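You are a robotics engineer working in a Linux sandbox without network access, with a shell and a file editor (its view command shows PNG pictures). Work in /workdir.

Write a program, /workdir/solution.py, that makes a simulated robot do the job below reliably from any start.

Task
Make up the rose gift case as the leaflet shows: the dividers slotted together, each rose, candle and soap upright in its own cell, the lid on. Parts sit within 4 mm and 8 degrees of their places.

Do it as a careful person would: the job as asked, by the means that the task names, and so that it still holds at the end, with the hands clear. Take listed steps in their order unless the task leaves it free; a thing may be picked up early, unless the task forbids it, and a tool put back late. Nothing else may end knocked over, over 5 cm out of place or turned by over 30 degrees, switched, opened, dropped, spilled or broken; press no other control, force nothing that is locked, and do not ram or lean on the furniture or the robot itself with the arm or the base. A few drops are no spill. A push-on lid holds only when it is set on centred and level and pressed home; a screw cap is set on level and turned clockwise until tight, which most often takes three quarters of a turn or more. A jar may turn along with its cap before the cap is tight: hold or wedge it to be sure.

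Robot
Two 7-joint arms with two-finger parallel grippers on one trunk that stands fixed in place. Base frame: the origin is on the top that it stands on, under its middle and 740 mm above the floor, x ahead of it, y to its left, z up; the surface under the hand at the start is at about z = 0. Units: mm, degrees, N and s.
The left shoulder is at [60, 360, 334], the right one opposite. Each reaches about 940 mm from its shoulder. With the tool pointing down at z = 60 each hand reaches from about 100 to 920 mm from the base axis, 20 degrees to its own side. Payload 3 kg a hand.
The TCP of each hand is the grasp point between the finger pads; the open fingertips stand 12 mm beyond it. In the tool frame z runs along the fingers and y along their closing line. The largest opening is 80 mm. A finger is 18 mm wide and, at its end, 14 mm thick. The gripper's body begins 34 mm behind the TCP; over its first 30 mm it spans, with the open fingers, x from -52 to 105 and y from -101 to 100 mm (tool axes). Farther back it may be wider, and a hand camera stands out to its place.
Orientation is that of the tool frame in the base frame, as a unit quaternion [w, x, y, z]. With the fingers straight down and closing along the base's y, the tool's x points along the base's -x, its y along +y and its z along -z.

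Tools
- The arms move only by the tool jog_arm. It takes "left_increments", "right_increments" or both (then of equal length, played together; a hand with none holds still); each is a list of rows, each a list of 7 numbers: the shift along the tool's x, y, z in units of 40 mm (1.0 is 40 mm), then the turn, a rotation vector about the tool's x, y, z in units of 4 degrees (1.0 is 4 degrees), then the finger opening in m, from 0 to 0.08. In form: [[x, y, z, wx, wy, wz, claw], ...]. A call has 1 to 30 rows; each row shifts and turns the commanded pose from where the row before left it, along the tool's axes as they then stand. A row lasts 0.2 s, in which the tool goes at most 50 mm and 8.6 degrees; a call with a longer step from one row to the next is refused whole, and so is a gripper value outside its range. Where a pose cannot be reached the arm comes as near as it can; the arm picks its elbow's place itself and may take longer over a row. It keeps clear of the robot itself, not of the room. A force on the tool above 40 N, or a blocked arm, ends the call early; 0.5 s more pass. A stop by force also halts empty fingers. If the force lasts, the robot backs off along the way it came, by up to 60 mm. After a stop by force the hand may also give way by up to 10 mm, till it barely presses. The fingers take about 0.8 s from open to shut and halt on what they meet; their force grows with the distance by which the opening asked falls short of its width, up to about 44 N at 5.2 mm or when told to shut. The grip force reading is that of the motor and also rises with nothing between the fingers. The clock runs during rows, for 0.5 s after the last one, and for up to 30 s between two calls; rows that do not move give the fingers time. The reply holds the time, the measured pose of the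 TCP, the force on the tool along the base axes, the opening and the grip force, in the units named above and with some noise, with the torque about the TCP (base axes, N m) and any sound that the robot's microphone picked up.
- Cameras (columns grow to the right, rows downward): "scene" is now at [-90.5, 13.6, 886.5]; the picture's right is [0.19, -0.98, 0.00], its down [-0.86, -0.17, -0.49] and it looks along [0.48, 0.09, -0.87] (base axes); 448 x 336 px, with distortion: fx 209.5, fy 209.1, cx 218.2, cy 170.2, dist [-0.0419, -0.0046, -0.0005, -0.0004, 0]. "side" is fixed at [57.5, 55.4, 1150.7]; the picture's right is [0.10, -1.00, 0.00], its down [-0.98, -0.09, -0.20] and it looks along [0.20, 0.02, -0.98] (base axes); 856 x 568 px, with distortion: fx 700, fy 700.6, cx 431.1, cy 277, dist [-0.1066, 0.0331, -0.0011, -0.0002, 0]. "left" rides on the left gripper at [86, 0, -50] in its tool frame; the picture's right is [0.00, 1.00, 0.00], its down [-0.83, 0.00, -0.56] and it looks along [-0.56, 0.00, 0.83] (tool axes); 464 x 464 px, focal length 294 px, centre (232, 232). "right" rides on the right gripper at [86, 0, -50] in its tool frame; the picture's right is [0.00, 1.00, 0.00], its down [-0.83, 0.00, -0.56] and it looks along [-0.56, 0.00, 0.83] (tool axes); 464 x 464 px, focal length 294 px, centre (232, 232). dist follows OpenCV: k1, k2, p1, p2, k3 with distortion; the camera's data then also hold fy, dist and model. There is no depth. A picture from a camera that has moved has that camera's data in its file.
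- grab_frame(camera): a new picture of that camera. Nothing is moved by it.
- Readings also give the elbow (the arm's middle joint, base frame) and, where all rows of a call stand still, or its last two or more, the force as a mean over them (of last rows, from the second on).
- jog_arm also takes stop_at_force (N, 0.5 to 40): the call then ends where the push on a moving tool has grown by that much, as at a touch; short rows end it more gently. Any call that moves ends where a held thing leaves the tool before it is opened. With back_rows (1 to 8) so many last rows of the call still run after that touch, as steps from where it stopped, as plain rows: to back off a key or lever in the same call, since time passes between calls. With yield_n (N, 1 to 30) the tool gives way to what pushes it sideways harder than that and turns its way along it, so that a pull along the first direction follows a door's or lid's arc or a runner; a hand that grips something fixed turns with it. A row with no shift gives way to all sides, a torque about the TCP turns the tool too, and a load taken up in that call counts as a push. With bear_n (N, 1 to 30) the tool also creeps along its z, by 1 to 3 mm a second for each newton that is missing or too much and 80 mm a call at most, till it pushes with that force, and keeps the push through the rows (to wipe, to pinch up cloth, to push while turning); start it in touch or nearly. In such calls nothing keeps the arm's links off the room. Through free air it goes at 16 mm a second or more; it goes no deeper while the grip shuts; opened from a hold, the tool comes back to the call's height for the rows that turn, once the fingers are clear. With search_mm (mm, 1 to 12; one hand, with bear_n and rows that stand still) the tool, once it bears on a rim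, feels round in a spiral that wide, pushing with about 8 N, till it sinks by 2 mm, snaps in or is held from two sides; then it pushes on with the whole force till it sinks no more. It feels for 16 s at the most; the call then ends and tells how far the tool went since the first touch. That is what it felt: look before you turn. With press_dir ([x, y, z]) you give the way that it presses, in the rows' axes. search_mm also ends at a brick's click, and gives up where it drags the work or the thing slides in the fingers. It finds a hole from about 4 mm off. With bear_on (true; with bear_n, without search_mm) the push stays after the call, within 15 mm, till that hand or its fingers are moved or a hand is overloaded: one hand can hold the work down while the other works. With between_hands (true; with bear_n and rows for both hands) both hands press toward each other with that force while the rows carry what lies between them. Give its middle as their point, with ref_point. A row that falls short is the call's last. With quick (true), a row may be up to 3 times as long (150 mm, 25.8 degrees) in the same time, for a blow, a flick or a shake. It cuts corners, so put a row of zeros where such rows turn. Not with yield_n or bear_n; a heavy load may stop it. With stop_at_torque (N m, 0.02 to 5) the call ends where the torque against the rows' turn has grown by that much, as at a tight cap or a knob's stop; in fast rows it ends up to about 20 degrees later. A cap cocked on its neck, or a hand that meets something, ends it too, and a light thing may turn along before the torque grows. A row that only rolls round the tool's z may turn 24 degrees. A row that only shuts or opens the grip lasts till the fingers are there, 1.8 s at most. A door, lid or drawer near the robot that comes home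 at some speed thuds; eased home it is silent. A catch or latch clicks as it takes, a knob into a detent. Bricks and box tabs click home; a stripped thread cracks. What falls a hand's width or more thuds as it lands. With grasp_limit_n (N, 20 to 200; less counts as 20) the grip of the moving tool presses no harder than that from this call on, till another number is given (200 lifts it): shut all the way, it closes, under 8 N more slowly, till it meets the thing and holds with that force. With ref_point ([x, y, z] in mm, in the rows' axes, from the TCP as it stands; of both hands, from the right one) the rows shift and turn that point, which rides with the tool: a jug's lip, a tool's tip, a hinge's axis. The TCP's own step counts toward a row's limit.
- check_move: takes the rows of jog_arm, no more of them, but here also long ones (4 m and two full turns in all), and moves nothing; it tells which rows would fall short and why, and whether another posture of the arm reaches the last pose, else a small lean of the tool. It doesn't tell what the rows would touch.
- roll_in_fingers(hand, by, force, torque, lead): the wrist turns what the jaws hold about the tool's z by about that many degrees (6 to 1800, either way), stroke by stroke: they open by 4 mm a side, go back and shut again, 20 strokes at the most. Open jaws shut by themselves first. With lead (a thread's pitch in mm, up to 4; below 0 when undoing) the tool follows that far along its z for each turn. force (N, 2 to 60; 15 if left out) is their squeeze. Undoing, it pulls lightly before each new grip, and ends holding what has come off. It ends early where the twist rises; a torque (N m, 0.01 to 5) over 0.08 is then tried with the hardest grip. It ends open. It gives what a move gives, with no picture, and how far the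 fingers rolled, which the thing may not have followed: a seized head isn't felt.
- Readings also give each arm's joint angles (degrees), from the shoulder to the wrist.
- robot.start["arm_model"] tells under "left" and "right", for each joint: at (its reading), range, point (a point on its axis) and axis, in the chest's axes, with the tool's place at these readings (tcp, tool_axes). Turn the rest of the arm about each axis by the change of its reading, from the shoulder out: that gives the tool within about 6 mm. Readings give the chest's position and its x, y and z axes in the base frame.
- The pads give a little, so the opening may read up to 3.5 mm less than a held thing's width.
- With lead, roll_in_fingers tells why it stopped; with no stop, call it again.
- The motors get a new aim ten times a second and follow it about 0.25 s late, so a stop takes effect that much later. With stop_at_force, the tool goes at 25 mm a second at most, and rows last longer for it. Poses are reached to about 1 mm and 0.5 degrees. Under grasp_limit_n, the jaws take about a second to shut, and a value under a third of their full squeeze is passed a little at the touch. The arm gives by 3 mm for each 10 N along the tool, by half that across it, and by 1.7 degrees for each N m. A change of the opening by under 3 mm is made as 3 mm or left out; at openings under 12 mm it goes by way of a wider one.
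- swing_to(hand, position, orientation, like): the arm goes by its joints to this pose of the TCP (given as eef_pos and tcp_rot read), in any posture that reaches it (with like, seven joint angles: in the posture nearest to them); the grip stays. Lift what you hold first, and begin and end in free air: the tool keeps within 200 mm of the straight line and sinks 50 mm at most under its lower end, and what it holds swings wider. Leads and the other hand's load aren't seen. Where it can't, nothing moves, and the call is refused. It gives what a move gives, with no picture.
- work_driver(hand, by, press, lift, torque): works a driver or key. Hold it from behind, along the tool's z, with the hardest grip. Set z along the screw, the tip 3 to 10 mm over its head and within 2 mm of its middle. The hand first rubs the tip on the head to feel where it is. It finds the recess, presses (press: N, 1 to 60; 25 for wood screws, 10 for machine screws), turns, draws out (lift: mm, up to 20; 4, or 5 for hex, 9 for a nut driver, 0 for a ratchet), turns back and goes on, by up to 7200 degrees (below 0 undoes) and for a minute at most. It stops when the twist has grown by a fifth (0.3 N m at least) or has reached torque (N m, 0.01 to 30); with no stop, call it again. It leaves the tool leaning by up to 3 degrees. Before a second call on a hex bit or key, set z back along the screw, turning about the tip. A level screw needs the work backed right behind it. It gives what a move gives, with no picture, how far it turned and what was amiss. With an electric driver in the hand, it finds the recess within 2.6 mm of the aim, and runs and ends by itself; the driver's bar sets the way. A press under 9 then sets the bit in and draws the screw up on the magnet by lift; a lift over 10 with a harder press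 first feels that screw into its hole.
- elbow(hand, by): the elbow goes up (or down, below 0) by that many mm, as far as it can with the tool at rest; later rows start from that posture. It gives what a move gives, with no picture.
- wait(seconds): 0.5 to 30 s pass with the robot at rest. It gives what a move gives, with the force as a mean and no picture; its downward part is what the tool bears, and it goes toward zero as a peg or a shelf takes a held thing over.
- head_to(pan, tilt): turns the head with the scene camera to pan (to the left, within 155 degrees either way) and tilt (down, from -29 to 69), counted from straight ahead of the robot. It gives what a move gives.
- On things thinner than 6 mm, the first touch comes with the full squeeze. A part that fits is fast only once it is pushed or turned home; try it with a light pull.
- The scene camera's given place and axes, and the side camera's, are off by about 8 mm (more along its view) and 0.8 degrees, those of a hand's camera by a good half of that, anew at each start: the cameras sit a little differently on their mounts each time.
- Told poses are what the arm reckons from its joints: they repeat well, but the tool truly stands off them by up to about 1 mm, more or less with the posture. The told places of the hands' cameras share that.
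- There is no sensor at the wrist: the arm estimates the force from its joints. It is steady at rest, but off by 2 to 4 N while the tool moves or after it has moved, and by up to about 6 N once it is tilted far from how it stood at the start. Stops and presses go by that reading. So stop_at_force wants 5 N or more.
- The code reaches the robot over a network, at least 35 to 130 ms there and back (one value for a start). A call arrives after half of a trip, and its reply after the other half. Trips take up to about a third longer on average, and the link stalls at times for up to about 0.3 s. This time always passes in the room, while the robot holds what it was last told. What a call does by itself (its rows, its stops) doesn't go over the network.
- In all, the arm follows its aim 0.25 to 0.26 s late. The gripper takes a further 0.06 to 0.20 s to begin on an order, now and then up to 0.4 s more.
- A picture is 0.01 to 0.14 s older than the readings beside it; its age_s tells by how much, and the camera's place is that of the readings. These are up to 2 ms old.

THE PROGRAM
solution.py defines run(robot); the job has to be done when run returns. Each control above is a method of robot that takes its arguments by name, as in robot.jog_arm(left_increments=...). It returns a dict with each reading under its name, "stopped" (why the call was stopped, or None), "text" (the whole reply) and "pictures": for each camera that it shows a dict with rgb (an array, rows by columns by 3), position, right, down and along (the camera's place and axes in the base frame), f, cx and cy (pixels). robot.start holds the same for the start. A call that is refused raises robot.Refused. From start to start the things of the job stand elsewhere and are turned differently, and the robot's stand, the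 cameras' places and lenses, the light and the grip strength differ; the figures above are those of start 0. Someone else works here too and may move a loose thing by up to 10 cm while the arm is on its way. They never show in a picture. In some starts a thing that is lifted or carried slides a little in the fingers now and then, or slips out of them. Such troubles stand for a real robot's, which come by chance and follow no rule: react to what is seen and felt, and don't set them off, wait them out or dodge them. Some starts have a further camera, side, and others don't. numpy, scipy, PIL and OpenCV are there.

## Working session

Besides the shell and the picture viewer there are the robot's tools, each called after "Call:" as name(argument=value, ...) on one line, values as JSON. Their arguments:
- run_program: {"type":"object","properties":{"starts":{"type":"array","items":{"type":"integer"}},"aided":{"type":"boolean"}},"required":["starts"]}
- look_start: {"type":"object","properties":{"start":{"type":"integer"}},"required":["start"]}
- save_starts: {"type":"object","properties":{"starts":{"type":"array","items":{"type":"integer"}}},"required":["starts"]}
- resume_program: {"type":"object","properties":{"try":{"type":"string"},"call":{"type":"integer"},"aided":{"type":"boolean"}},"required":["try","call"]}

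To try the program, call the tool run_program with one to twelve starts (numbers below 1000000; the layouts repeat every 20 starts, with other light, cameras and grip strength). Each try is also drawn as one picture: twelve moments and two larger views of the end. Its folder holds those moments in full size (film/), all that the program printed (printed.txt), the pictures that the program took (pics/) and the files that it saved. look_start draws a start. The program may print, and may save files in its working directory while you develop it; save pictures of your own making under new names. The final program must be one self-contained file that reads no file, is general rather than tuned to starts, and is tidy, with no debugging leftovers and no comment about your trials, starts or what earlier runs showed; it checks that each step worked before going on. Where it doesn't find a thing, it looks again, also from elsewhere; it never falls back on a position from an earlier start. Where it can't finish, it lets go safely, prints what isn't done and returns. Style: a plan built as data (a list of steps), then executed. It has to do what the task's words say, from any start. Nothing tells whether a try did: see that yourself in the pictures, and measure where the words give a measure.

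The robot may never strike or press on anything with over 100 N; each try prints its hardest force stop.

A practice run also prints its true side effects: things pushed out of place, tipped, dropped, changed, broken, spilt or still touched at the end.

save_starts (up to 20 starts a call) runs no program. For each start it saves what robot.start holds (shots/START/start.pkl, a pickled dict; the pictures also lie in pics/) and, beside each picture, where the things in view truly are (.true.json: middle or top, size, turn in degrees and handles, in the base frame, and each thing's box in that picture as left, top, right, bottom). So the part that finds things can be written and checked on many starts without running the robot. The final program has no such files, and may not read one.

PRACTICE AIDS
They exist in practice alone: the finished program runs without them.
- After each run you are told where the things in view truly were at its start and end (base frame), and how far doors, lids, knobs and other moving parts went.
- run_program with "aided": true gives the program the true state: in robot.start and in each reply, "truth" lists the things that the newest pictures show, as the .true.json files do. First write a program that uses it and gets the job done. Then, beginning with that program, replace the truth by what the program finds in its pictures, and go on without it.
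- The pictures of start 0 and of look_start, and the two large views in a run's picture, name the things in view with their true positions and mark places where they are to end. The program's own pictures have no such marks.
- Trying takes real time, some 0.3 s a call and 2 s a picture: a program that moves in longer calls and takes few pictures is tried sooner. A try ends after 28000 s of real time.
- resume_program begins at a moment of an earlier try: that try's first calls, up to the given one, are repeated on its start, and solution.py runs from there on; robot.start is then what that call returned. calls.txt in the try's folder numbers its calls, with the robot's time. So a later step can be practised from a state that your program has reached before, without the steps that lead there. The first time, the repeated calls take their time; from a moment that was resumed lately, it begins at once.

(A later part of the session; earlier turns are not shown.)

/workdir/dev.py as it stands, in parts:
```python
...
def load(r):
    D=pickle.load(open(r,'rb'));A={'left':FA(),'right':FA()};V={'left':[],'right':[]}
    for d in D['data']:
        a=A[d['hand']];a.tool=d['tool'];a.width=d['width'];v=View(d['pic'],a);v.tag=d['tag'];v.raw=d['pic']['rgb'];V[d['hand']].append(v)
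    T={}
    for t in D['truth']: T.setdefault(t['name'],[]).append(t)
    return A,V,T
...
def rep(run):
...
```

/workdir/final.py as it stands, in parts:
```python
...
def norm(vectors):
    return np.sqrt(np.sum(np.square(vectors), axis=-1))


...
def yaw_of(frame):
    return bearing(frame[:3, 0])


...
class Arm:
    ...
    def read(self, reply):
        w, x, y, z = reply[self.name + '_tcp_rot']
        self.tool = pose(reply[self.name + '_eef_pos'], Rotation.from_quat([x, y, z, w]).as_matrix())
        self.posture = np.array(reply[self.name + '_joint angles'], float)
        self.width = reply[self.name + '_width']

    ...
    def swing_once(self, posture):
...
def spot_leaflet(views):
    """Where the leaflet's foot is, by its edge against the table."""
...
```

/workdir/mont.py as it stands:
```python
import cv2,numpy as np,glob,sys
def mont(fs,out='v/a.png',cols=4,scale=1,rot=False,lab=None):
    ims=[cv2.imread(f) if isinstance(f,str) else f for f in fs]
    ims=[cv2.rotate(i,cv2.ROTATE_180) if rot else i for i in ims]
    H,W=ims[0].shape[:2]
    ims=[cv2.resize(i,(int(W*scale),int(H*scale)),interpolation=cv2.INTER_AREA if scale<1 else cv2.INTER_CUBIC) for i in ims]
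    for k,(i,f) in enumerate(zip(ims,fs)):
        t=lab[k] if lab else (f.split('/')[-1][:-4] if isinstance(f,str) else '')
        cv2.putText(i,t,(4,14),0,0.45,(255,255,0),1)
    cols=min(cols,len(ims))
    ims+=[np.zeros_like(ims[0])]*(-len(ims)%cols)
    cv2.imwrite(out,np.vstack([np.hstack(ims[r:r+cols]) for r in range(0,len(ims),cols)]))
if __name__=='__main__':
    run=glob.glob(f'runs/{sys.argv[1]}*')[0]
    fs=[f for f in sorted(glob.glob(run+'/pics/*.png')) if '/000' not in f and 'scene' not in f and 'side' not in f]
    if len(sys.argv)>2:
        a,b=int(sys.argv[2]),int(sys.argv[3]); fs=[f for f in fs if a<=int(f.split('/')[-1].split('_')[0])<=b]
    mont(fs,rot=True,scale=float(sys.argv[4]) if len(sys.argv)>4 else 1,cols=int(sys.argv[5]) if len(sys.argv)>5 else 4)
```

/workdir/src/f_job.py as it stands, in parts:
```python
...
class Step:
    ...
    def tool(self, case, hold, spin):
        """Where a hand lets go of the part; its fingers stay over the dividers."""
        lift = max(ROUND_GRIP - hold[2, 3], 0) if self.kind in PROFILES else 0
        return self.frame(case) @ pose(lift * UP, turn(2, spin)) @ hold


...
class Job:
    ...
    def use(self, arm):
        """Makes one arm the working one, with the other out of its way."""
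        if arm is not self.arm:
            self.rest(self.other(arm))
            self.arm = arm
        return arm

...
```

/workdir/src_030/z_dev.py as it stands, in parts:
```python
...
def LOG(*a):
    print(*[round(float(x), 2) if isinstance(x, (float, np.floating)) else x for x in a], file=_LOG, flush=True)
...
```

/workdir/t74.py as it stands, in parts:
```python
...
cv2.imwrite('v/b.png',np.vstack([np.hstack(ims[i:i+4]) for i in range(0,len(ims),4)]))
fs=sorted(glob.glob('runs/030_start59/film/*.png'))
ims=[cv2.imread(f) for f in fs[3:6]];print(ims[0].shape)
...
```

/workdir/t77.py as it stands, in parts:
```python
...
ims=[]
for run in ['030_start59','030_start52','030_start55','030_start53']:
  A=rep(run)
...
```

View /workdir/v/b.png

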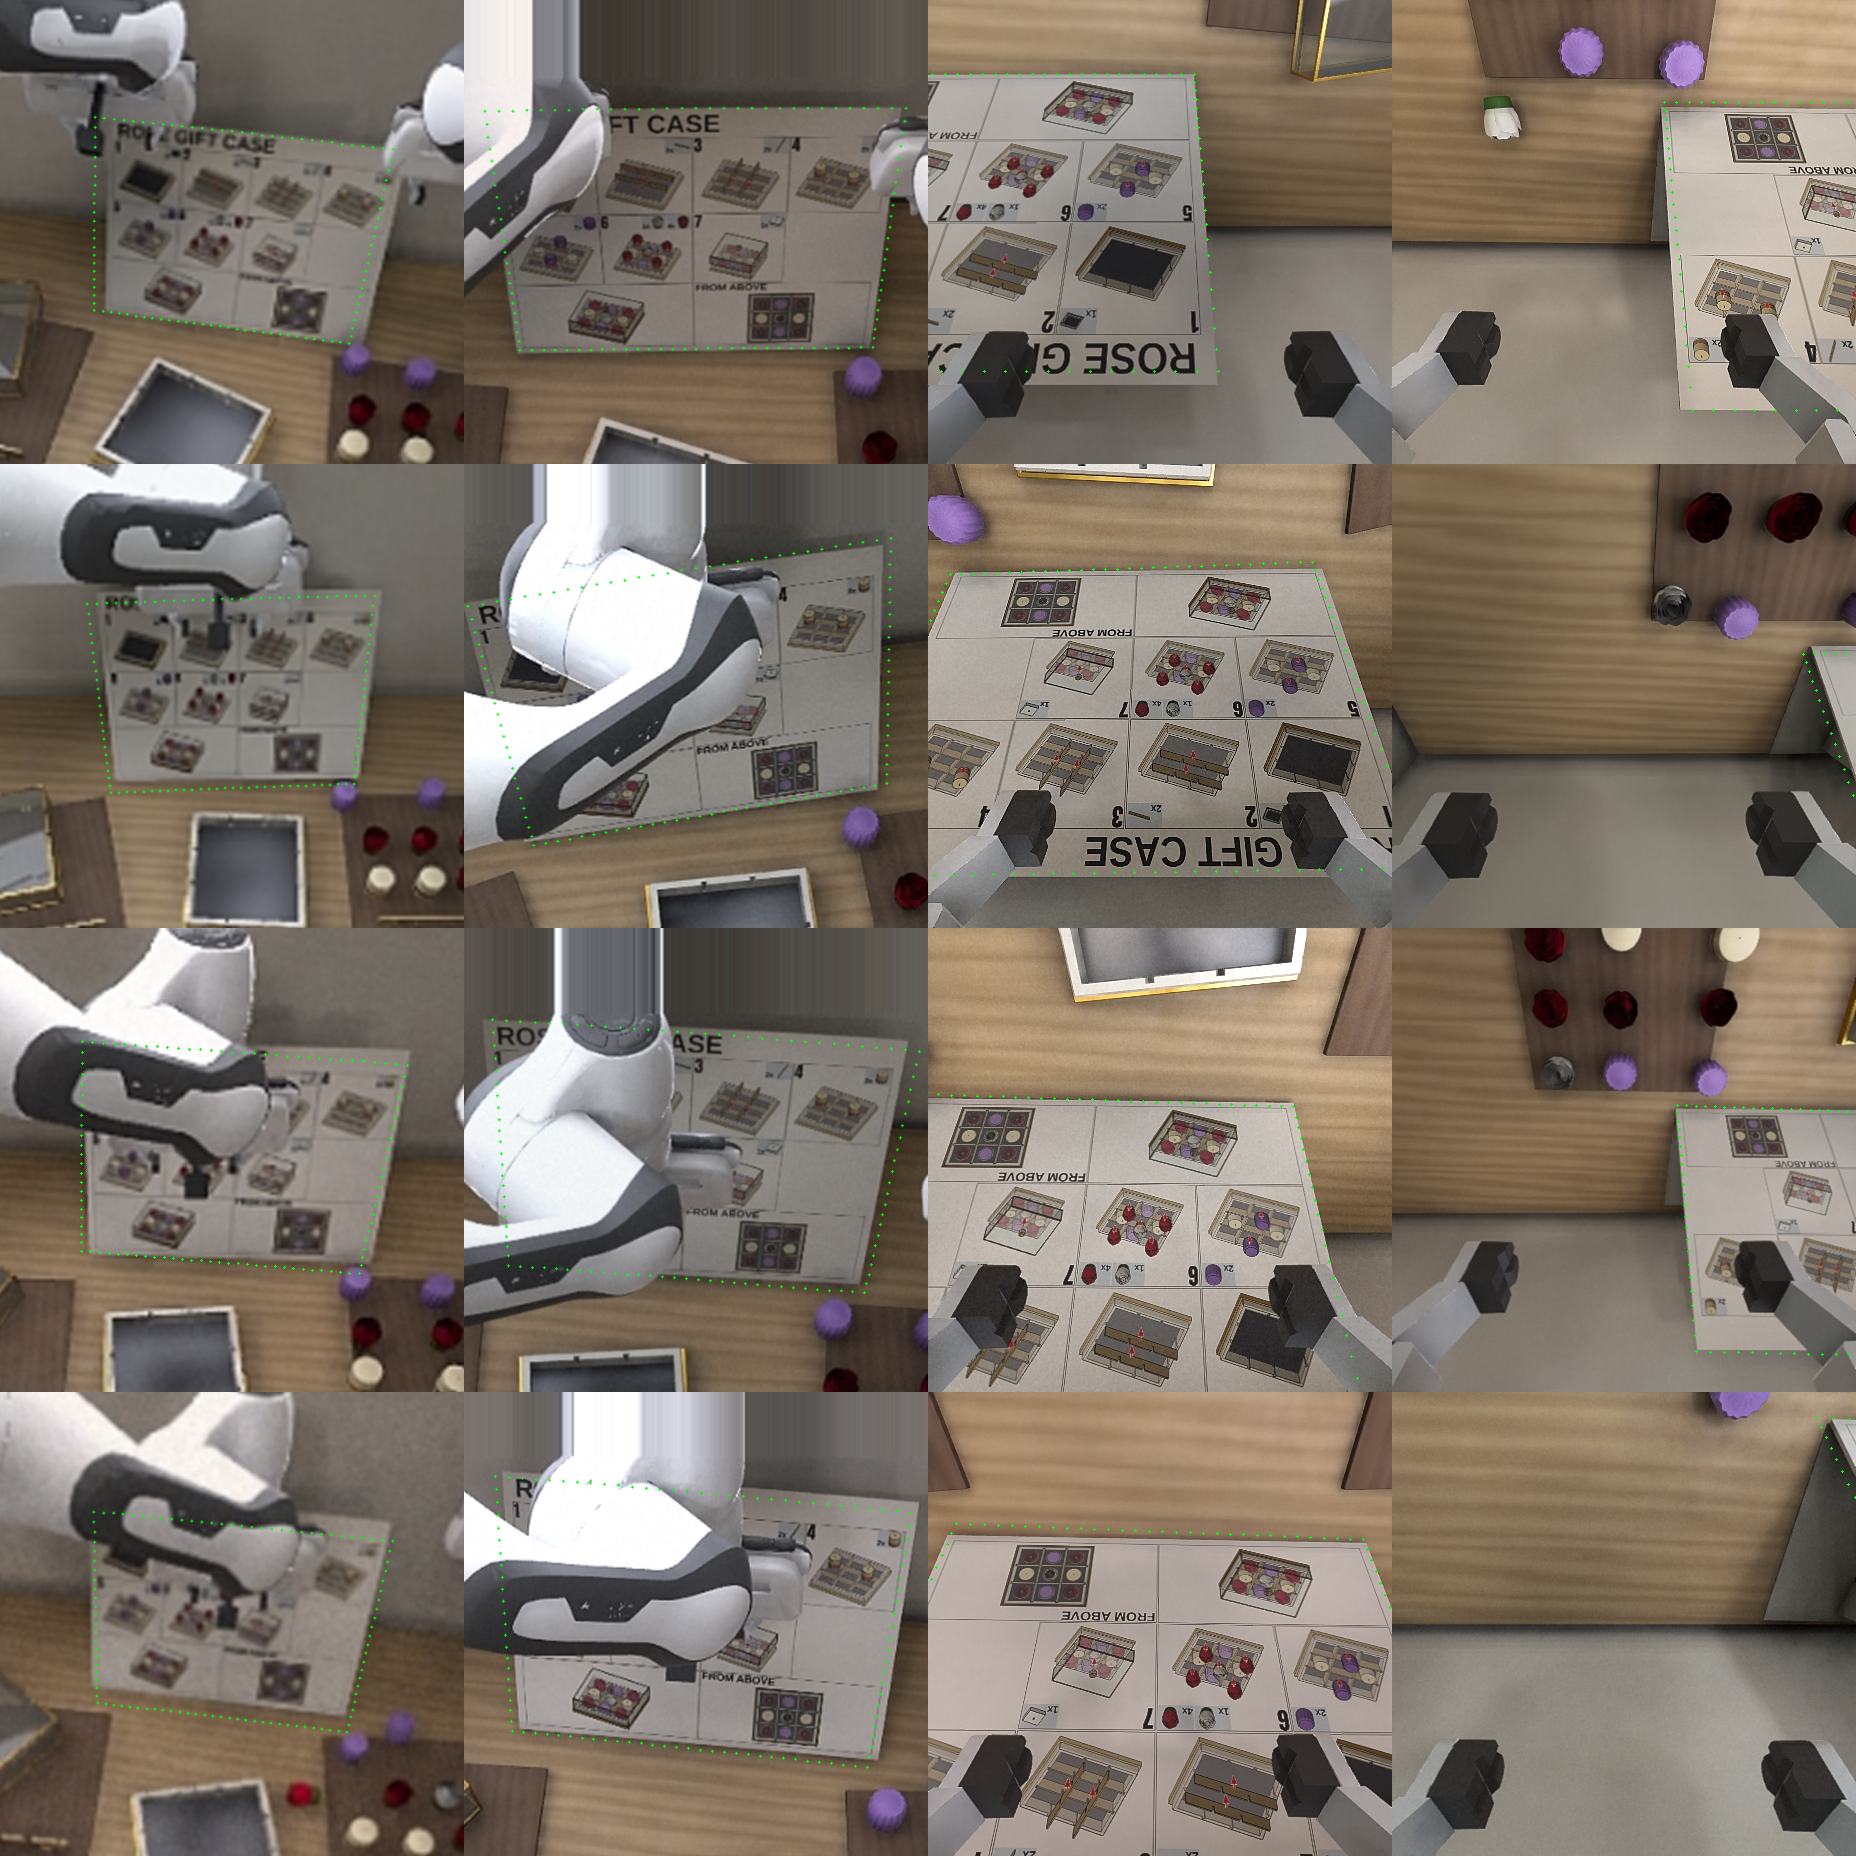

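```bash
cd /workdir; cat > t78.py <<'E'
exec(open('dev.py').read())
A=rep('030_start59')
for ks in ([20,21],[26,27],[26,27,29],[32,33,35],[25]):
    r,f=spot_leaflet([A[k] for k in ks]);print(ks,round(r,2),f[:3,3],yaw_of(f))
ims=[]
for d in sorted(glob.glob('runs/028_*'))+sorted(glob.glob('runs/030_*')):
    fs=sorted(glob.glob(d+'/film/*.png'));a,b=[cv2.imread(f)[60:290,190:480] for f in (fs[0],fs[-1])]
    im=np.hstack([a,b]);cv2.putText(im,d[-2:],(5,25),0,.8,(0,0,255),2);ims.append(cv2.resize(im,None,fx=.8,fy=.8))
cv2.imwrite('v/b.png',np.vstack([np.hstack(ims[i:i+4]) for i in range(0,len(ims),4)]))
E
python3 t78.py
```

```text
[20, 21] 0.47 [206.  56.   0.] -20.0
[26, 27] 0.41 [250. 212.   0.] -18.0
[26, 27, 29] 0.41 [250. 212.   0.] -18.0
[32, 33, 35] 0.44 [206.  44.   0.] -16.0
[25] 0.34 [270.  -4.   0.] -18.0
```

View /workdir/v/b.png

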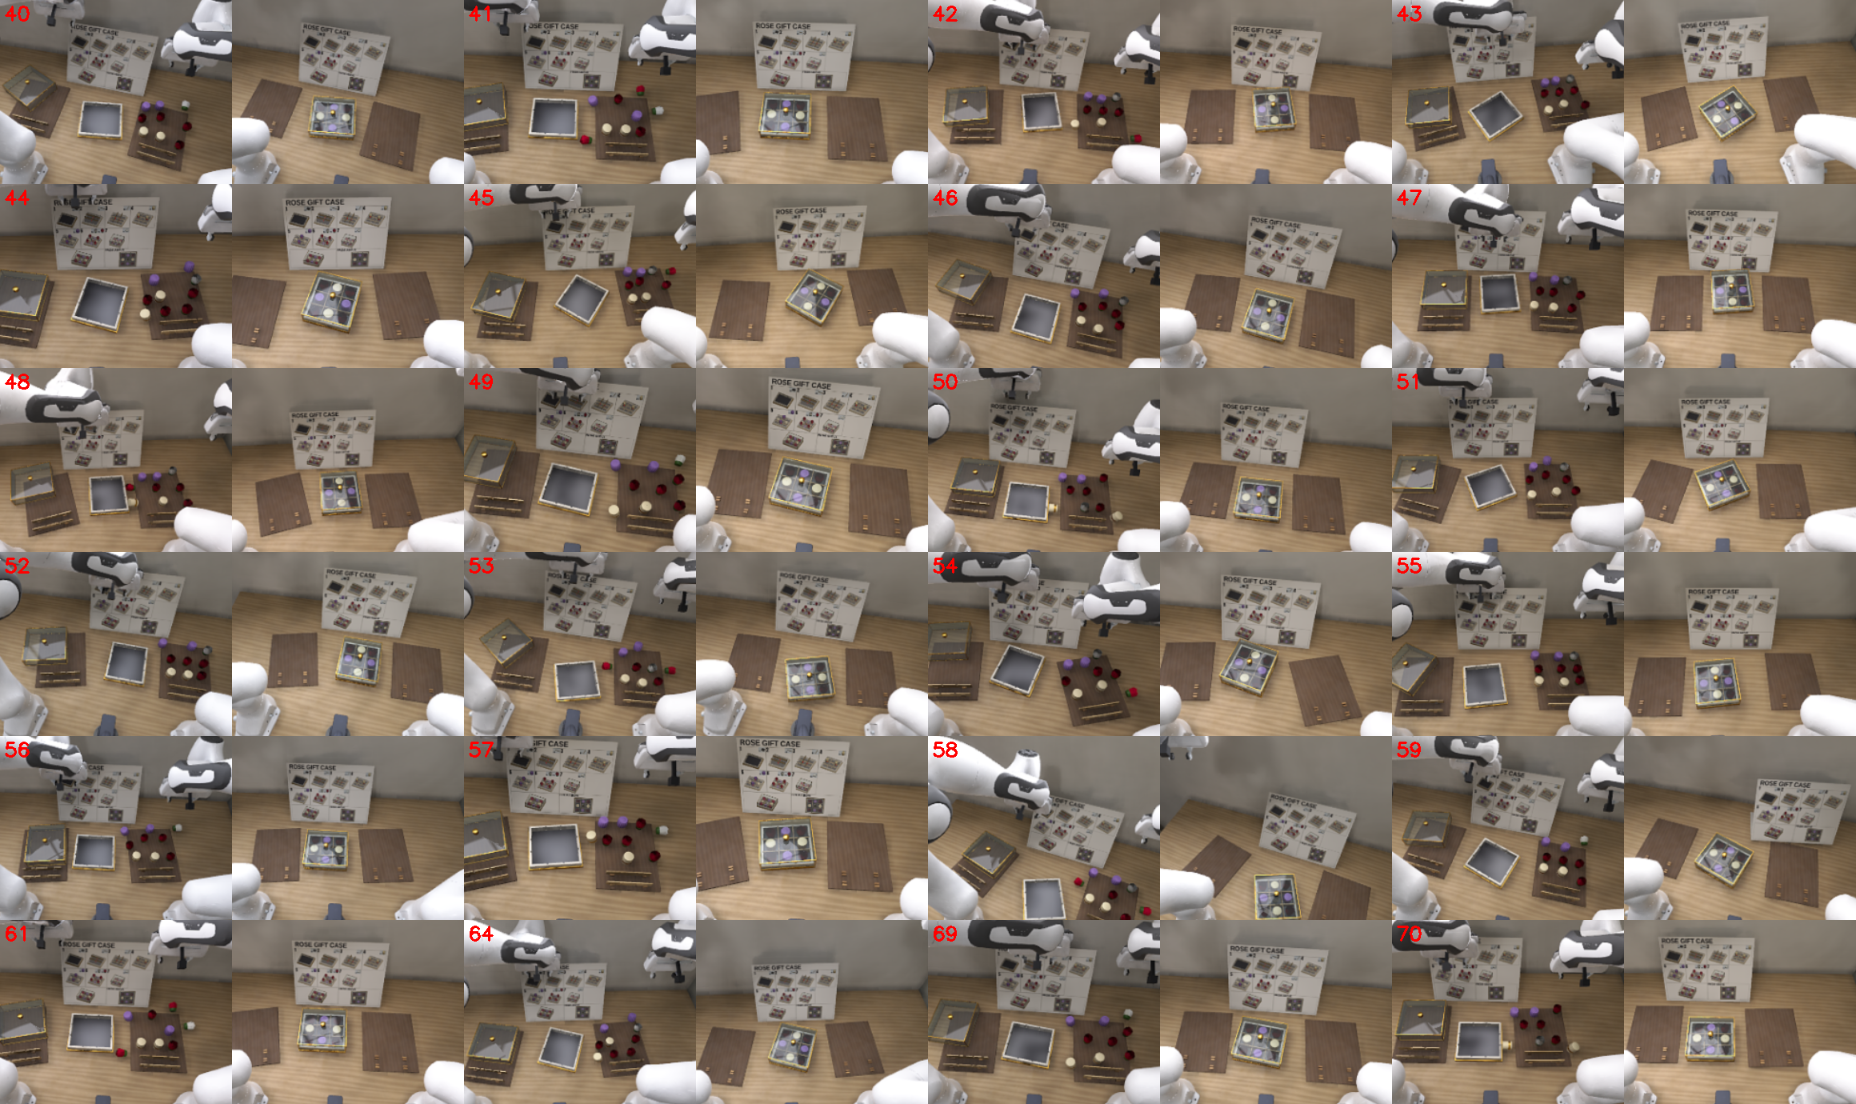

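```bash
cd /workdir; cat > x/leaf.py <<'E'
def MAIN(robot):
    job = Job(robot); arm = job.arms[1]
    def shot(n):
        cv2.imwrite(f'shot{n}.png', np.asarray(robot.grab_frame(camera='scene')['pictures']['scene']['rgb'])[..., ::-1])
    arm.read(robot.wait(seconds=0.5)); shot(0); LOG(arm.posture, arm.tool[:3, 3])
    arm.swing_once(np.array([17, -14, 16, 159, 7, 35, -82.])); shot(1)
E
sh build.sh x/leaf.py 030_start59 1; cat build.sh
```

```text
call 114
# sh build.sh [experiment.py] [RUN STATE]
cd /workdir; cat src/a_geom.py src/b_motion.py src/c_parts.py src/d_vision.py src/d2_fallen.py src/e_scene.py src/f_job.py > final.py; cat final.py src/z_dev.py $1 > solution.py
grep -v -E '^\s*(LOG|SNAP)\(' final.py > clean.py
if [ -n "$2" ]; then python3 - $2 $3 <<'P'
import pickle,zlib,base64,sys
d=pickle.load(open(f'runs/{sys.argv[1]}/data.pkl','rb'))['states'][int(sys.argv[2])]
open('solution.py','a').write('\nRESUME=%r\n'%base64.b64encode(zlib.compress(pickle.dumps(d))).decode());print('call',d['call'])
P
fi
python3 -c "import ast;ast.parse(open('solution.py').read());ast.parse(open('clean.py').read())"
```

Call:
resume_program(try="030_start59", call=138)

```text
start 59: the program ran to its end; ended at 191 s after 4 calls; force stops 0; side effects: giftcase long0 is still touched; picture: runs/031_start59/film.png
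truly, at the start (base frame, mm): gift case middle [332.0, 98.0, 16.0], turned 71.0 degrees; long divider middle [225.0, 416.0, 21.0], turned -94.0 degrees; short divider middle [230.0, -230.0, 21.0], turned -90.0 degrees; long divider middle [265.0, 413.0, 21.0], turned -94.0 degrees; short divider middle [270.0, -230.0, 21.0], turned -90.0 degrees; votive candle middle [342.0, -142.0, 28.0], turned 99.0 degrees; votive candle middle [345.0, -231.0, 28.0], turned 8.0 degrees; rose bloom middle [314.0, -318.0, 29.0], turned -146.0 degrees; rose bloom middle [403.0, -152.0, 29.0], turned -90.0 degrees; rose bloom middle [403.0, -230.0, 29.0], turned -90.0 degrees; rose bloom middle [403.0, -308.0, 29.0], turned -90.0 degrees; round soap middle [494.0, -141.0, 27.0], turned -36.0 degrees; round soap middle [485.0, -240.0, 27.0], turned 17.0 degrees; rose bloom middle [549.0, -338.0, 18.0], turned -41.0 degrees; clear case lid middle [433.0, 461.0, 47.0], turned -83.0 degrees; gift case leaflet middle [635.0, 55.0, 133.0], turned -90.0 degrees
truly, at the end (base frame, mm): gift case middle [332.0, 98.0, 16.0], turned 71.0 degrees; long divider middle [359.0, 92.0, 171.0], turned -108.0 degrees; short divider middle [230.0, -230.0, 21.0], turned -90.0 degrees; long divider middle [306.0, 108.0, 18.0], turned 71.0 degrees; short divider middle [270.0, -230.0, 21.0], turned -90.0 degrees; votive candle middle [342.0, -142.0, 28.0], turned 99.0 degrees; votive candle middle [345.0, -231.0, 28.0], turned 8.0 degrees; rose bloom middle [314.0, -318.0, 29.0], turned -146.0 degrees; rose bloom middle [403.0, -152.0, 29.0], turned -90.0 degrees; rose bloom middle [403.0, -230.0, 29.0], turned -90.0 degrees; rose bloom middle [403.0, -308.0, 29.0], turned -90.0 degrees; round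 soap middle [494.0, -141.0, 27.0], turned -36.0 degrees; round soap middle [485.0, -240.0, 27.0], turned 17.0 degrees; rose bloom middle [432.0, -371.0, 18.0], turned -56.0 degrees; clear case lid middle [433.0, 461.0, 47.0], turned -83.0 degrees; gift case parts board middle [355.0, 406.0, 9.0], turned -94.0 degrees
```

```bash
cd /workdir; cat runs/031_start59/log.txt; python3 -c "
import cv2,numpy as np
cv2.imwrite('v/a.png',np.hstack([cv2.resize(cv2.imread(f'runs/031_start59/shot{k}.png'),None,fx=2,fy=2) for k in (0,1)]))"
```

```text
[-39.  -12.1  32.4 158.2  86.    8.5   8.5] [465.2 483.  202.7]
  ## 117 swing l 191.3 [381.5 160.3 183.1] [ 18 -14  15 159   7  35 -82] 0 F [-0.7  0.5 -1.4] w 2.2  
cpu 0.06
```

View /workdir/v/a.png

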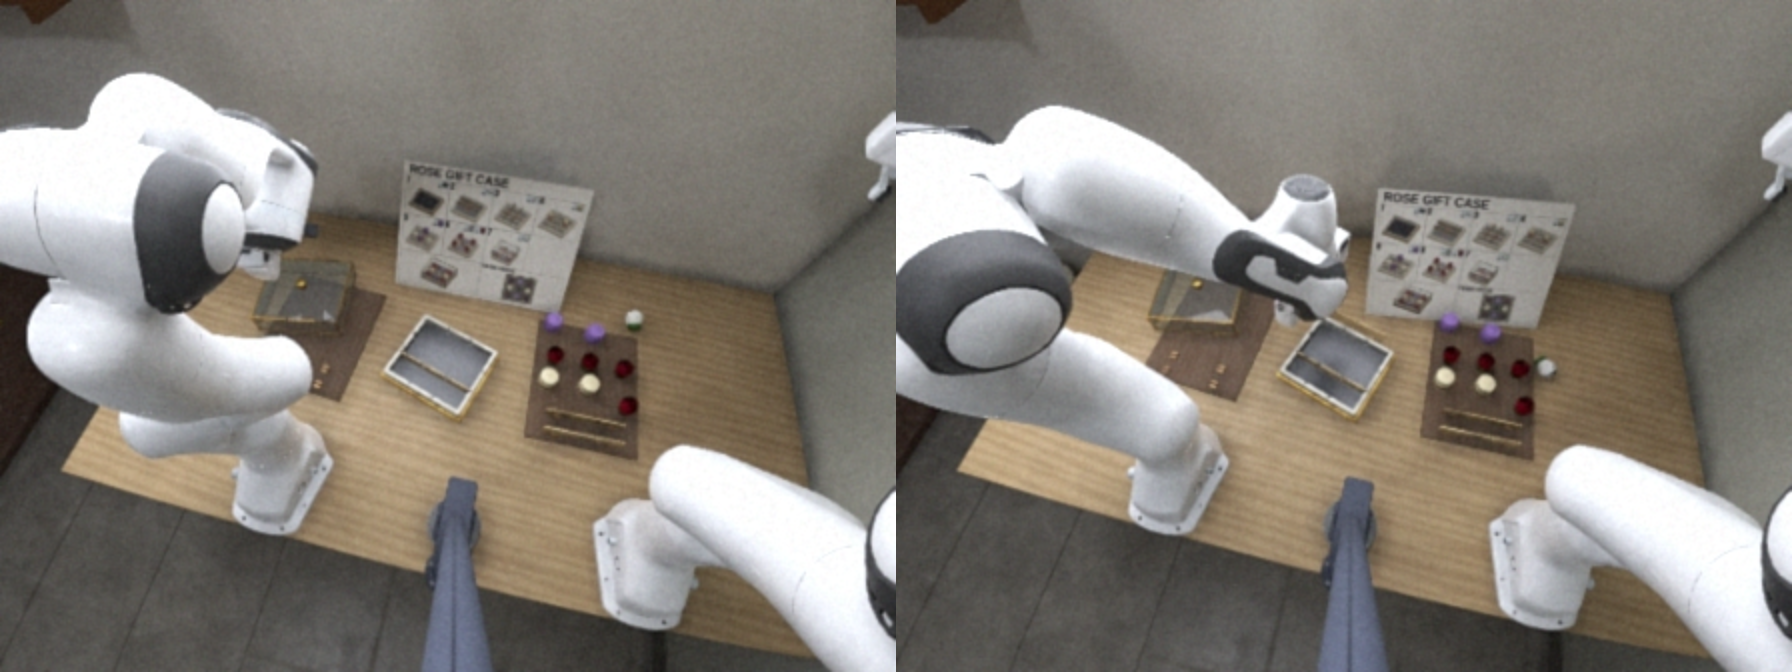

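```bash
cd /workdir; cat > t79.py <<'E'
import re,glob,numpy as np,pickle
R=[]
for f in sorted(glob.glob('runs/0[23]*/log.txt')):
    prev=None
    for l in open(f):
        m=re.match(r'\s*## (\d+) (\w+) ([lr]) ([\d.]+) \[(.*?)\] \[(.*?)\] \d+ F .* w ([\d.]+) *(.*)',l)
        if not m:
            if 'REFUSED' not in l and '## from' not in l: prev=None
            continue
        cur=dict(n=int(m[1]),k=m[2],h=m[3],t=float(m[4]),p=np.array(m[5].split(),float),q=np.array(m[6].split(),float),w=float(m[7]),stop=m[8])
        if prev and prev['k']=='swing'==cur['k'] and prev['h']==cur['h'] and cur['n']==prev['n']+1 and not cur['stop'] and not prev['stop']:
            R.append((f[5:-8],cur['n'],cur['t']-prev['t'],prev['q'],cur['q'],prev['p'],cur['p'],cur['w'],cur['h']))
        prev=cur
pickle.dump(R,open('v/sw.pkl','wb'));print(len(R))
import matplotlib;matplotlib.use('Agg');import matplotlib.pyplot as plt
T=np.array([r[2] for r in R]);D=np.array([abs(r[4]-r[3]) for r in R]);P=np.array([np.linalg.norm(r[6]-r[5]) for r in R]);W=np.array([r[7] for r in R])
fig,ax=plt.subplots(1,2,figsize=(16,8));ax[0].scatter(D.max(1),T,c=W<5,s=8,cmap='bwr');ax[1].scatter(P,T,c=W<5,s=8,cmap='bwr');ax[0].set_ylim(0,8);ax[1].set_ylim(0,8);plt.savefig('v/a.png')
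E
python3 t79.py
```

```text
1075Traceback (most recent call last):
  File "/workdir/t79.py", line 15, in <module>
    import matplotlib;matplotlib.use('Agg');import matplotlib.pyplot as plt
    ^^^^^^^^^^^^^^^^^
ModuleNotFoundError: No module named 'matplotlib'
```

```bash
cd /workdir; cat > t80.py <<'E'
import pickle,numpy as np,cv2
R=pickle.load(open('v/sw.pkl','rb'))
T=np.array([r[2] for r in R]);D=np.array([abs(r[4]-r[3]) for r in R]);P=np.array([np.linalg.norm(r[6]-r[5]) for r in R]);W=np.array([r[7] for r in R])
im=np.full((800,1600,3),255,'u1')
for t,d,p,w in zip(T,D,P,W):
    c=(0,0,255) if w<5 else (255,0,0)
    cv2.circle(im,(int(d.max()*4.5),int(800-t*100)),2,c,-1);cv2.circle(im,(800+int(p),int(800-t*100)),2,c,-1)
for t in range(8): cv2.line(im,(0,800-100*t),(1600,800-100*t),(200,200,200))
cv2.circle(im,(int(91*4.5),800-360),7,(0,160,0),2)
cv2.imwrite('v/a.png',im)
E
python3 t80.py
```

```text
(no output)
```

View /workdir/v/a.png

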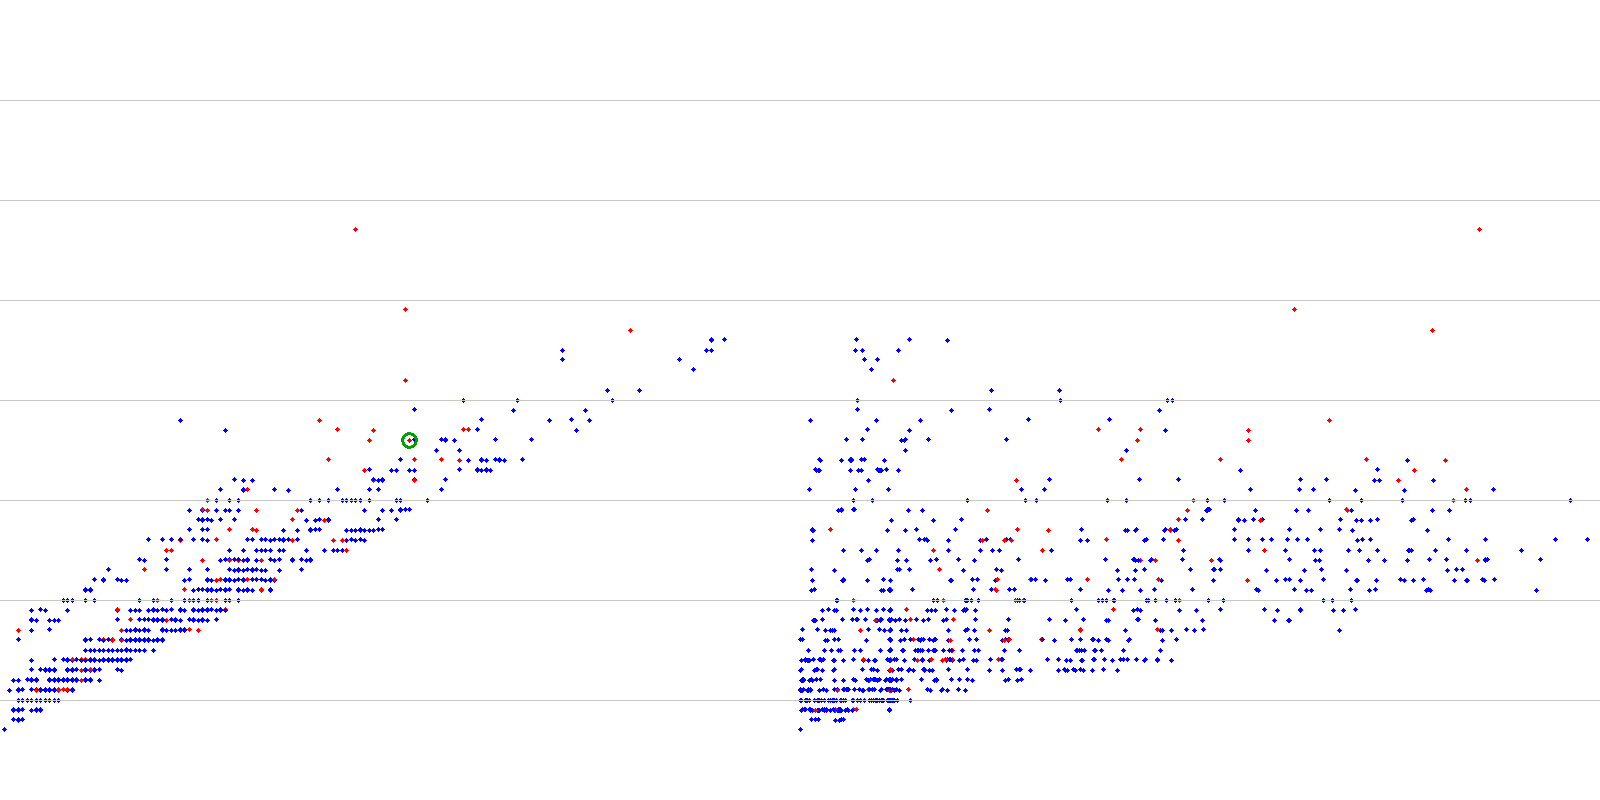

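```bash
cd /workdir; cat > x/leaf.py <<'E'
def MAIN(robot):
    job = Job(robot); arm = job.arms[1]
    def shot(n):
        cv2.imwrite(f'shot{n}.png', np.asarray(robot.grab_frame(camera='scene')['pictures']['scene']['rgb'])[..., ::-1])
    arm.read(robot.wait(seconds=0.5)); LOG(arm.posture, arm.tool[:3, 3])
    for k, q in enumerate(np.linspace(arm.posture, [17, -14, 16, 159, 7, 35, -82.], 7)[1:]):
        arm.swing_once(q); shot(k)
E
sh build.sh x/leaf.py 030_start59 1
```

```text
call 114
```

Call:
resume_program(try="030_start59", call=138)

```text
start 59: the program ran to its end; ended at 195 s after 13 calls; force stops 0; side effects: giftcase long0 is still touched; picture: runs/032_start59/film.png
truly, at the start (base frame, mm): gift case middle [332.0, 98.0, 16.0], turned 71.0 degrees; long divider middle [225.0, 416.0, 21.0], turned -94.0 degrees; short divider middle [230.0, -230.0, 21.0], turned -90.0 degrees; long divider middle [265.0, 413.0, 21.0], turned -94.0 degrees; short divider middle [270.0, -230.0, 21.0], turned -90.0 degrees; votive candle middle [342.0, -142.0, 28.0], turned 99.0 degrees; votive candle middle [345.0, -231.0, 28.0], turned 8.0 degrees; rose bloom middle [314.0, -318.0, 29.0], turned -146.0 degrees; rose bloom middle [403.0, -152.0, 29.0], turned -90.0 degrees; rose bloom middle [403.0, -230.0, 29.0], turned -90.0 degrees; rose bloom middle [403.0, -308.0, 29.0], turned -90.0 degrees; round soap middle [494.0, -141.0, 27.0], turned -36.0 degrees; round soap middle [485.0, -240.0, 27.0], turned 17.0 degrees; rose bloom middle [549.0, -338.0, 18.0], turned -41.0 degrees; clear case lid middle [433.0, 461.0, 47.0], turned -83.0 degrees; gift case leaflet middle [635.0, 55.0, 133.0], turned -90.0 degrees
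truly, at the end (base frame, mm): gift case middle [332.0, 98.0, 16.0], turned 71.0 degrees; long divider middle [358.0, 93.0, 165.0], turned -109.0 degrees; short divider middle [230.0, -230.0, 21.0], turned -90.0 degrees; long divider middle [306.0, 108.0, 18.0], turned 71.0 degrees; short divider middle [270.0, -230.0, 21.0], turned -90.0 degrees; votive candle middle [342.0, -142.0, 28.0], turned 99.0 degrees; votive candle middle [345.0, -231.0, 28.0], turned 8.0 degrees; rose bloom middle [314.0, -318.0, 29.0], turned -146.0 degrees; rose bloom middle [403.0, -152.0, 29.0], turned -90.0 degrees; rose bloom middle [403.0, -230.0, 29.0], turned -90.0 degrees; rose bloom middle [403.0, -308.0, 29.0], turned -90.0 degrees; round soap middle [494.0, -141.0, 27.0], turned -36.0 degrees; round soap middle [485.0, -240.0, 27.0], turned 17.0 degrees; rose bloom middle [549.0, -338.0, 18.0], turned -41.0 degrees; clear case lid middle [433.0, 461.0, 47.0], turned -83.0 degrees; gift case leaflet middle [635.0, 55.0, 133.0], turned -90.0 degrees
```

```bash
cd /workdir; cat runs/032_start59/log.txt; python3 -c "
import cv2,numpy as np
I=[cv2.resize(cv2.imread(f'runs/032_start59/shot{k}.png')[30:230,60:360],None,fx=2,fy=2) for k in range(6)]
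cv2.imwrite('v/a.png',np.vstack([np.hstack(I[:3]),np.hstack(I[3:])]))"
```

```text
[-38.9 -12.   32.5 158.1  86.5   8.2   8.2] [465.3 482.8 202.5]
  ## 116 swing l 188.7 [486.6 415.4 205. ] [-27 -12  27 158  74  12  -8] 0 F [-0.1 -0.1 -1.5] w 2.2  
  ## 118 swing l 189.9 [489.2 347.3 203.8] [-19 -13  26 158  60  16 -22] 0 F [-1.1 -0.5  1.1] w 2.2  
  ## 120 swing l 191.1 [475.4 282.3 199.7] [-10 -13  23 159  46  21 -36] 0 F [-0.1 -0.2 -0.7] w 2.2  
  ## 122 swing l 192.3 [449.  228.4 194.8] [ -2 -13  22 159  34  26 -52] 0 F [-0.6  0.4  1. ] w 2.2  
  ## 124 swing l 193.4 [415.9 187.7 188.5] [  8 -14  19 159  20  31 -66] 0 F [0.7 0.8 1.8] w 2.2  
  ## 126 swing l 194.6 [381.5 160.7 183.1] [ 18 -14  15 159   7  35 -82] 0 F [-0.6 -1.3  0.6] w 2.2  
cpu 0.15
```

View /workdir/v/a.png

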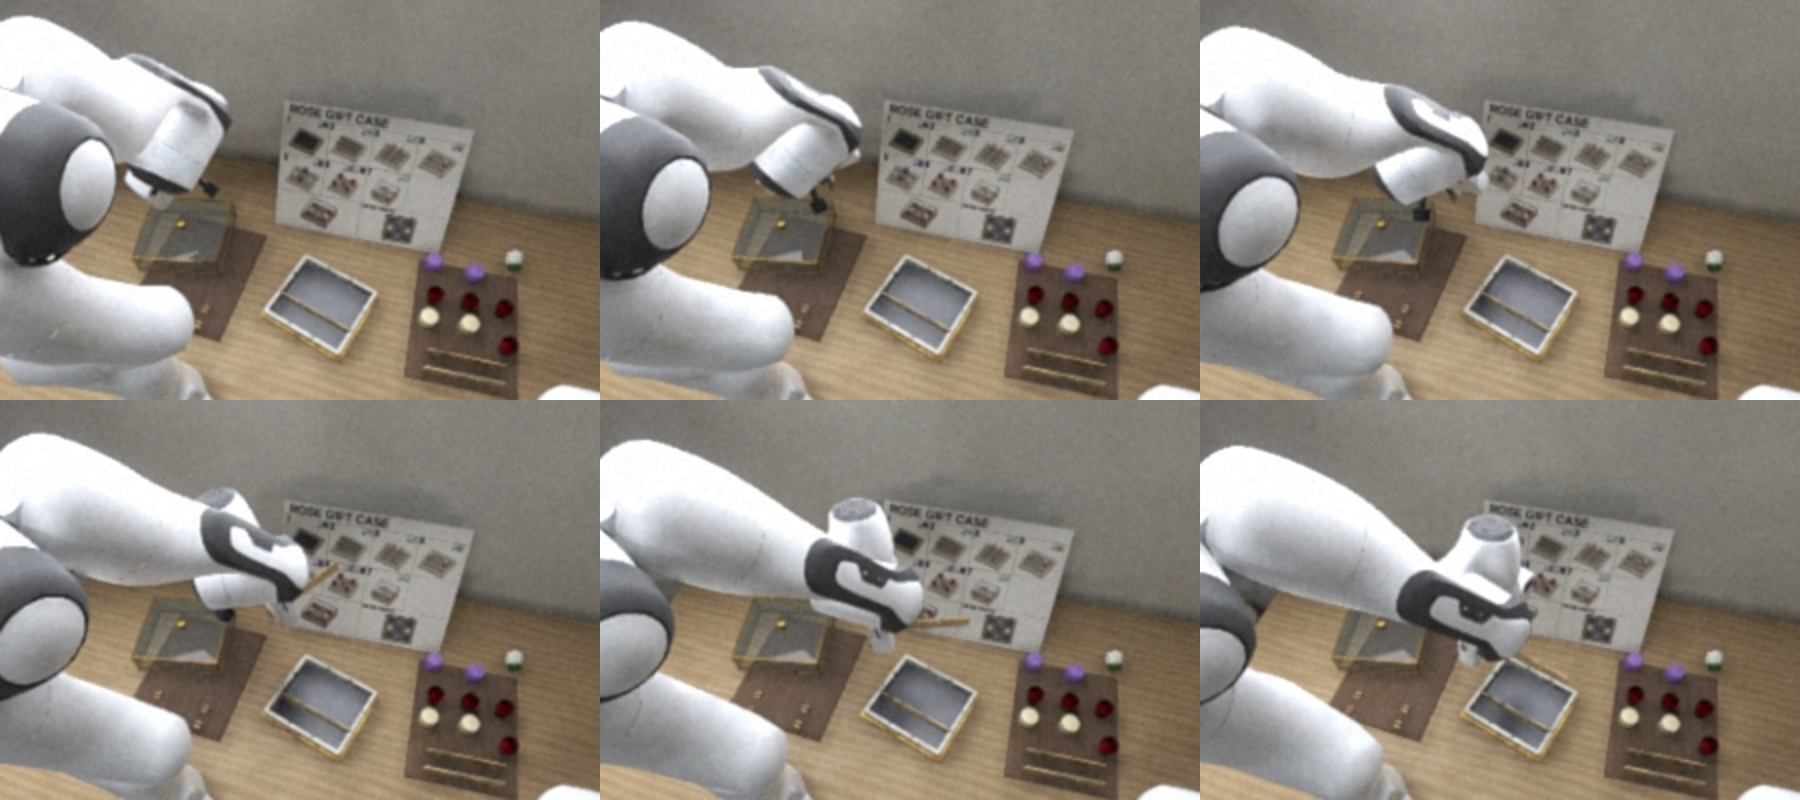

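```bash
cd /workdir; cat ed.py; grep -n "def top_rated" -A4 src/*.py; grep -n "^import\|^from" src/a_geom.py; grep -n "is_clear\|is_direct\|glides(" src/*.py; grep -c " swing " runs/030_*/log.txt; grep -c "REFUSED" runs/030_*/log.txt; grep "cpu" runs/030_*/log.txt
```

```text
def edit(path, pairs):
    s=open(path).read()
    for a,b in pairs:
        if isinstance(a,tuple):
            assert s.count(a[0])==1,(path,a[0],s.count(a[0]))
            i=s.index(a[0]);j=s.index(a[1],i) if a[1] else len(s);s=s[:i]+b+s[j:]
        else:
            assert s.count(a)==1,(path,a,s.count(a))
            s=s.replace(a,b)
    open(path,'w').write(s)
src/d2_fallen.py:134:def top_rated(pairs):
src/d2_fallen.py-135-    return sorted(pairs, key=lambda pair: -pair[0])
src/d2_fallen.py-136-
src/d2_fallen.py-137-
src/d2_fallen.py-138-def round_pattern(kind, angle, count=32):
6:from contextlib import suppress
7:from copy import copy
8:from dataclasses import dataclass, replace
9:from itertools import permutations, product, repeat
11:import cv2
12:import numpy as np
13:from scipy.spatial import cKDTree
14:from scipy.spatial.transform import Rotation
src/b_motion.py:134:    def is_clear(self, postures, clutter, margin):
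src/b_motion.py:235:            return self.is_clear(line, clutter, margin)
src/b_motion.py:264:                while last < len(line) - 1 and last - first < 40 and self.is_direct(points[first:last + 2]):
src/b_motion.py:274:    def is_direct(points):
src/b_motion.py:316:    def glides(self, posture, way, clutter, margin):
src/b_motion.py:326:            if rest is not None and self.is_clear(np.vstack([posture, there]), clutter, margin):
src/b_motion.py:337:        for ease, lead in self.glides(self.posture, way, clutter, margin):
src/b_motion.py:387:            ease = next(self.glides(posture, option.way, clutter, 10), (-1,))[0]
runs/030_start52/log.txt:77
runs/030_start53/log.txt:118
runs/030_start54/log.txt:77
runs/030_start55/log.txt:79
runs/030_start56/log.txt:64
runs/030_start57/log.txt:67
runs/030_start58/log.txt:82
runs/030_start59/log.txt:108
runs/030_start61/log.txt:90
runs/030_start64/log.txt:83
runs/030_start69/log.txt:103
runs/030_start70/log.txt:81
runs/030_start52/log.txt:0
runs/030_start53/log.txt:6
runs/030_start54/log.txt:0
runs/030_start55/log.txt:1
runs/030_start56/log.txt:0
runs/030_start57/log.txt:2
runs/030_start58/log.txt:4
runs/030_start59/log.txt:10
runs/030_start61/log.txt:0
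runs/030_start64/log.txt:13
runs/030_start69/log.txt:0
runs/030_start70/log.txt:0
runs/030_start52/log.txt:cpu 86.17
runs/030_start53/log.txt:cpu 135.21
runs/030_start54/log.txt:cpu 105.02
runs/030_start55/log.txt:cpu 95.73
runs/030_start56/log.txt:cpu 109.54
runs/030_start57/log.txt:cpu 106.21
runs/030_start58/log.txt:cpu 119.39
runs/030_start59/log.txt:cpu 121.45
runs/030_start61/log.txt:cpu 144.98
runs/030_start64/log.txt:cpu 114.96
runs/030_start69/log.txt:cpu 121.35
runs/030_start70/log.txt:cpu 127.1
```

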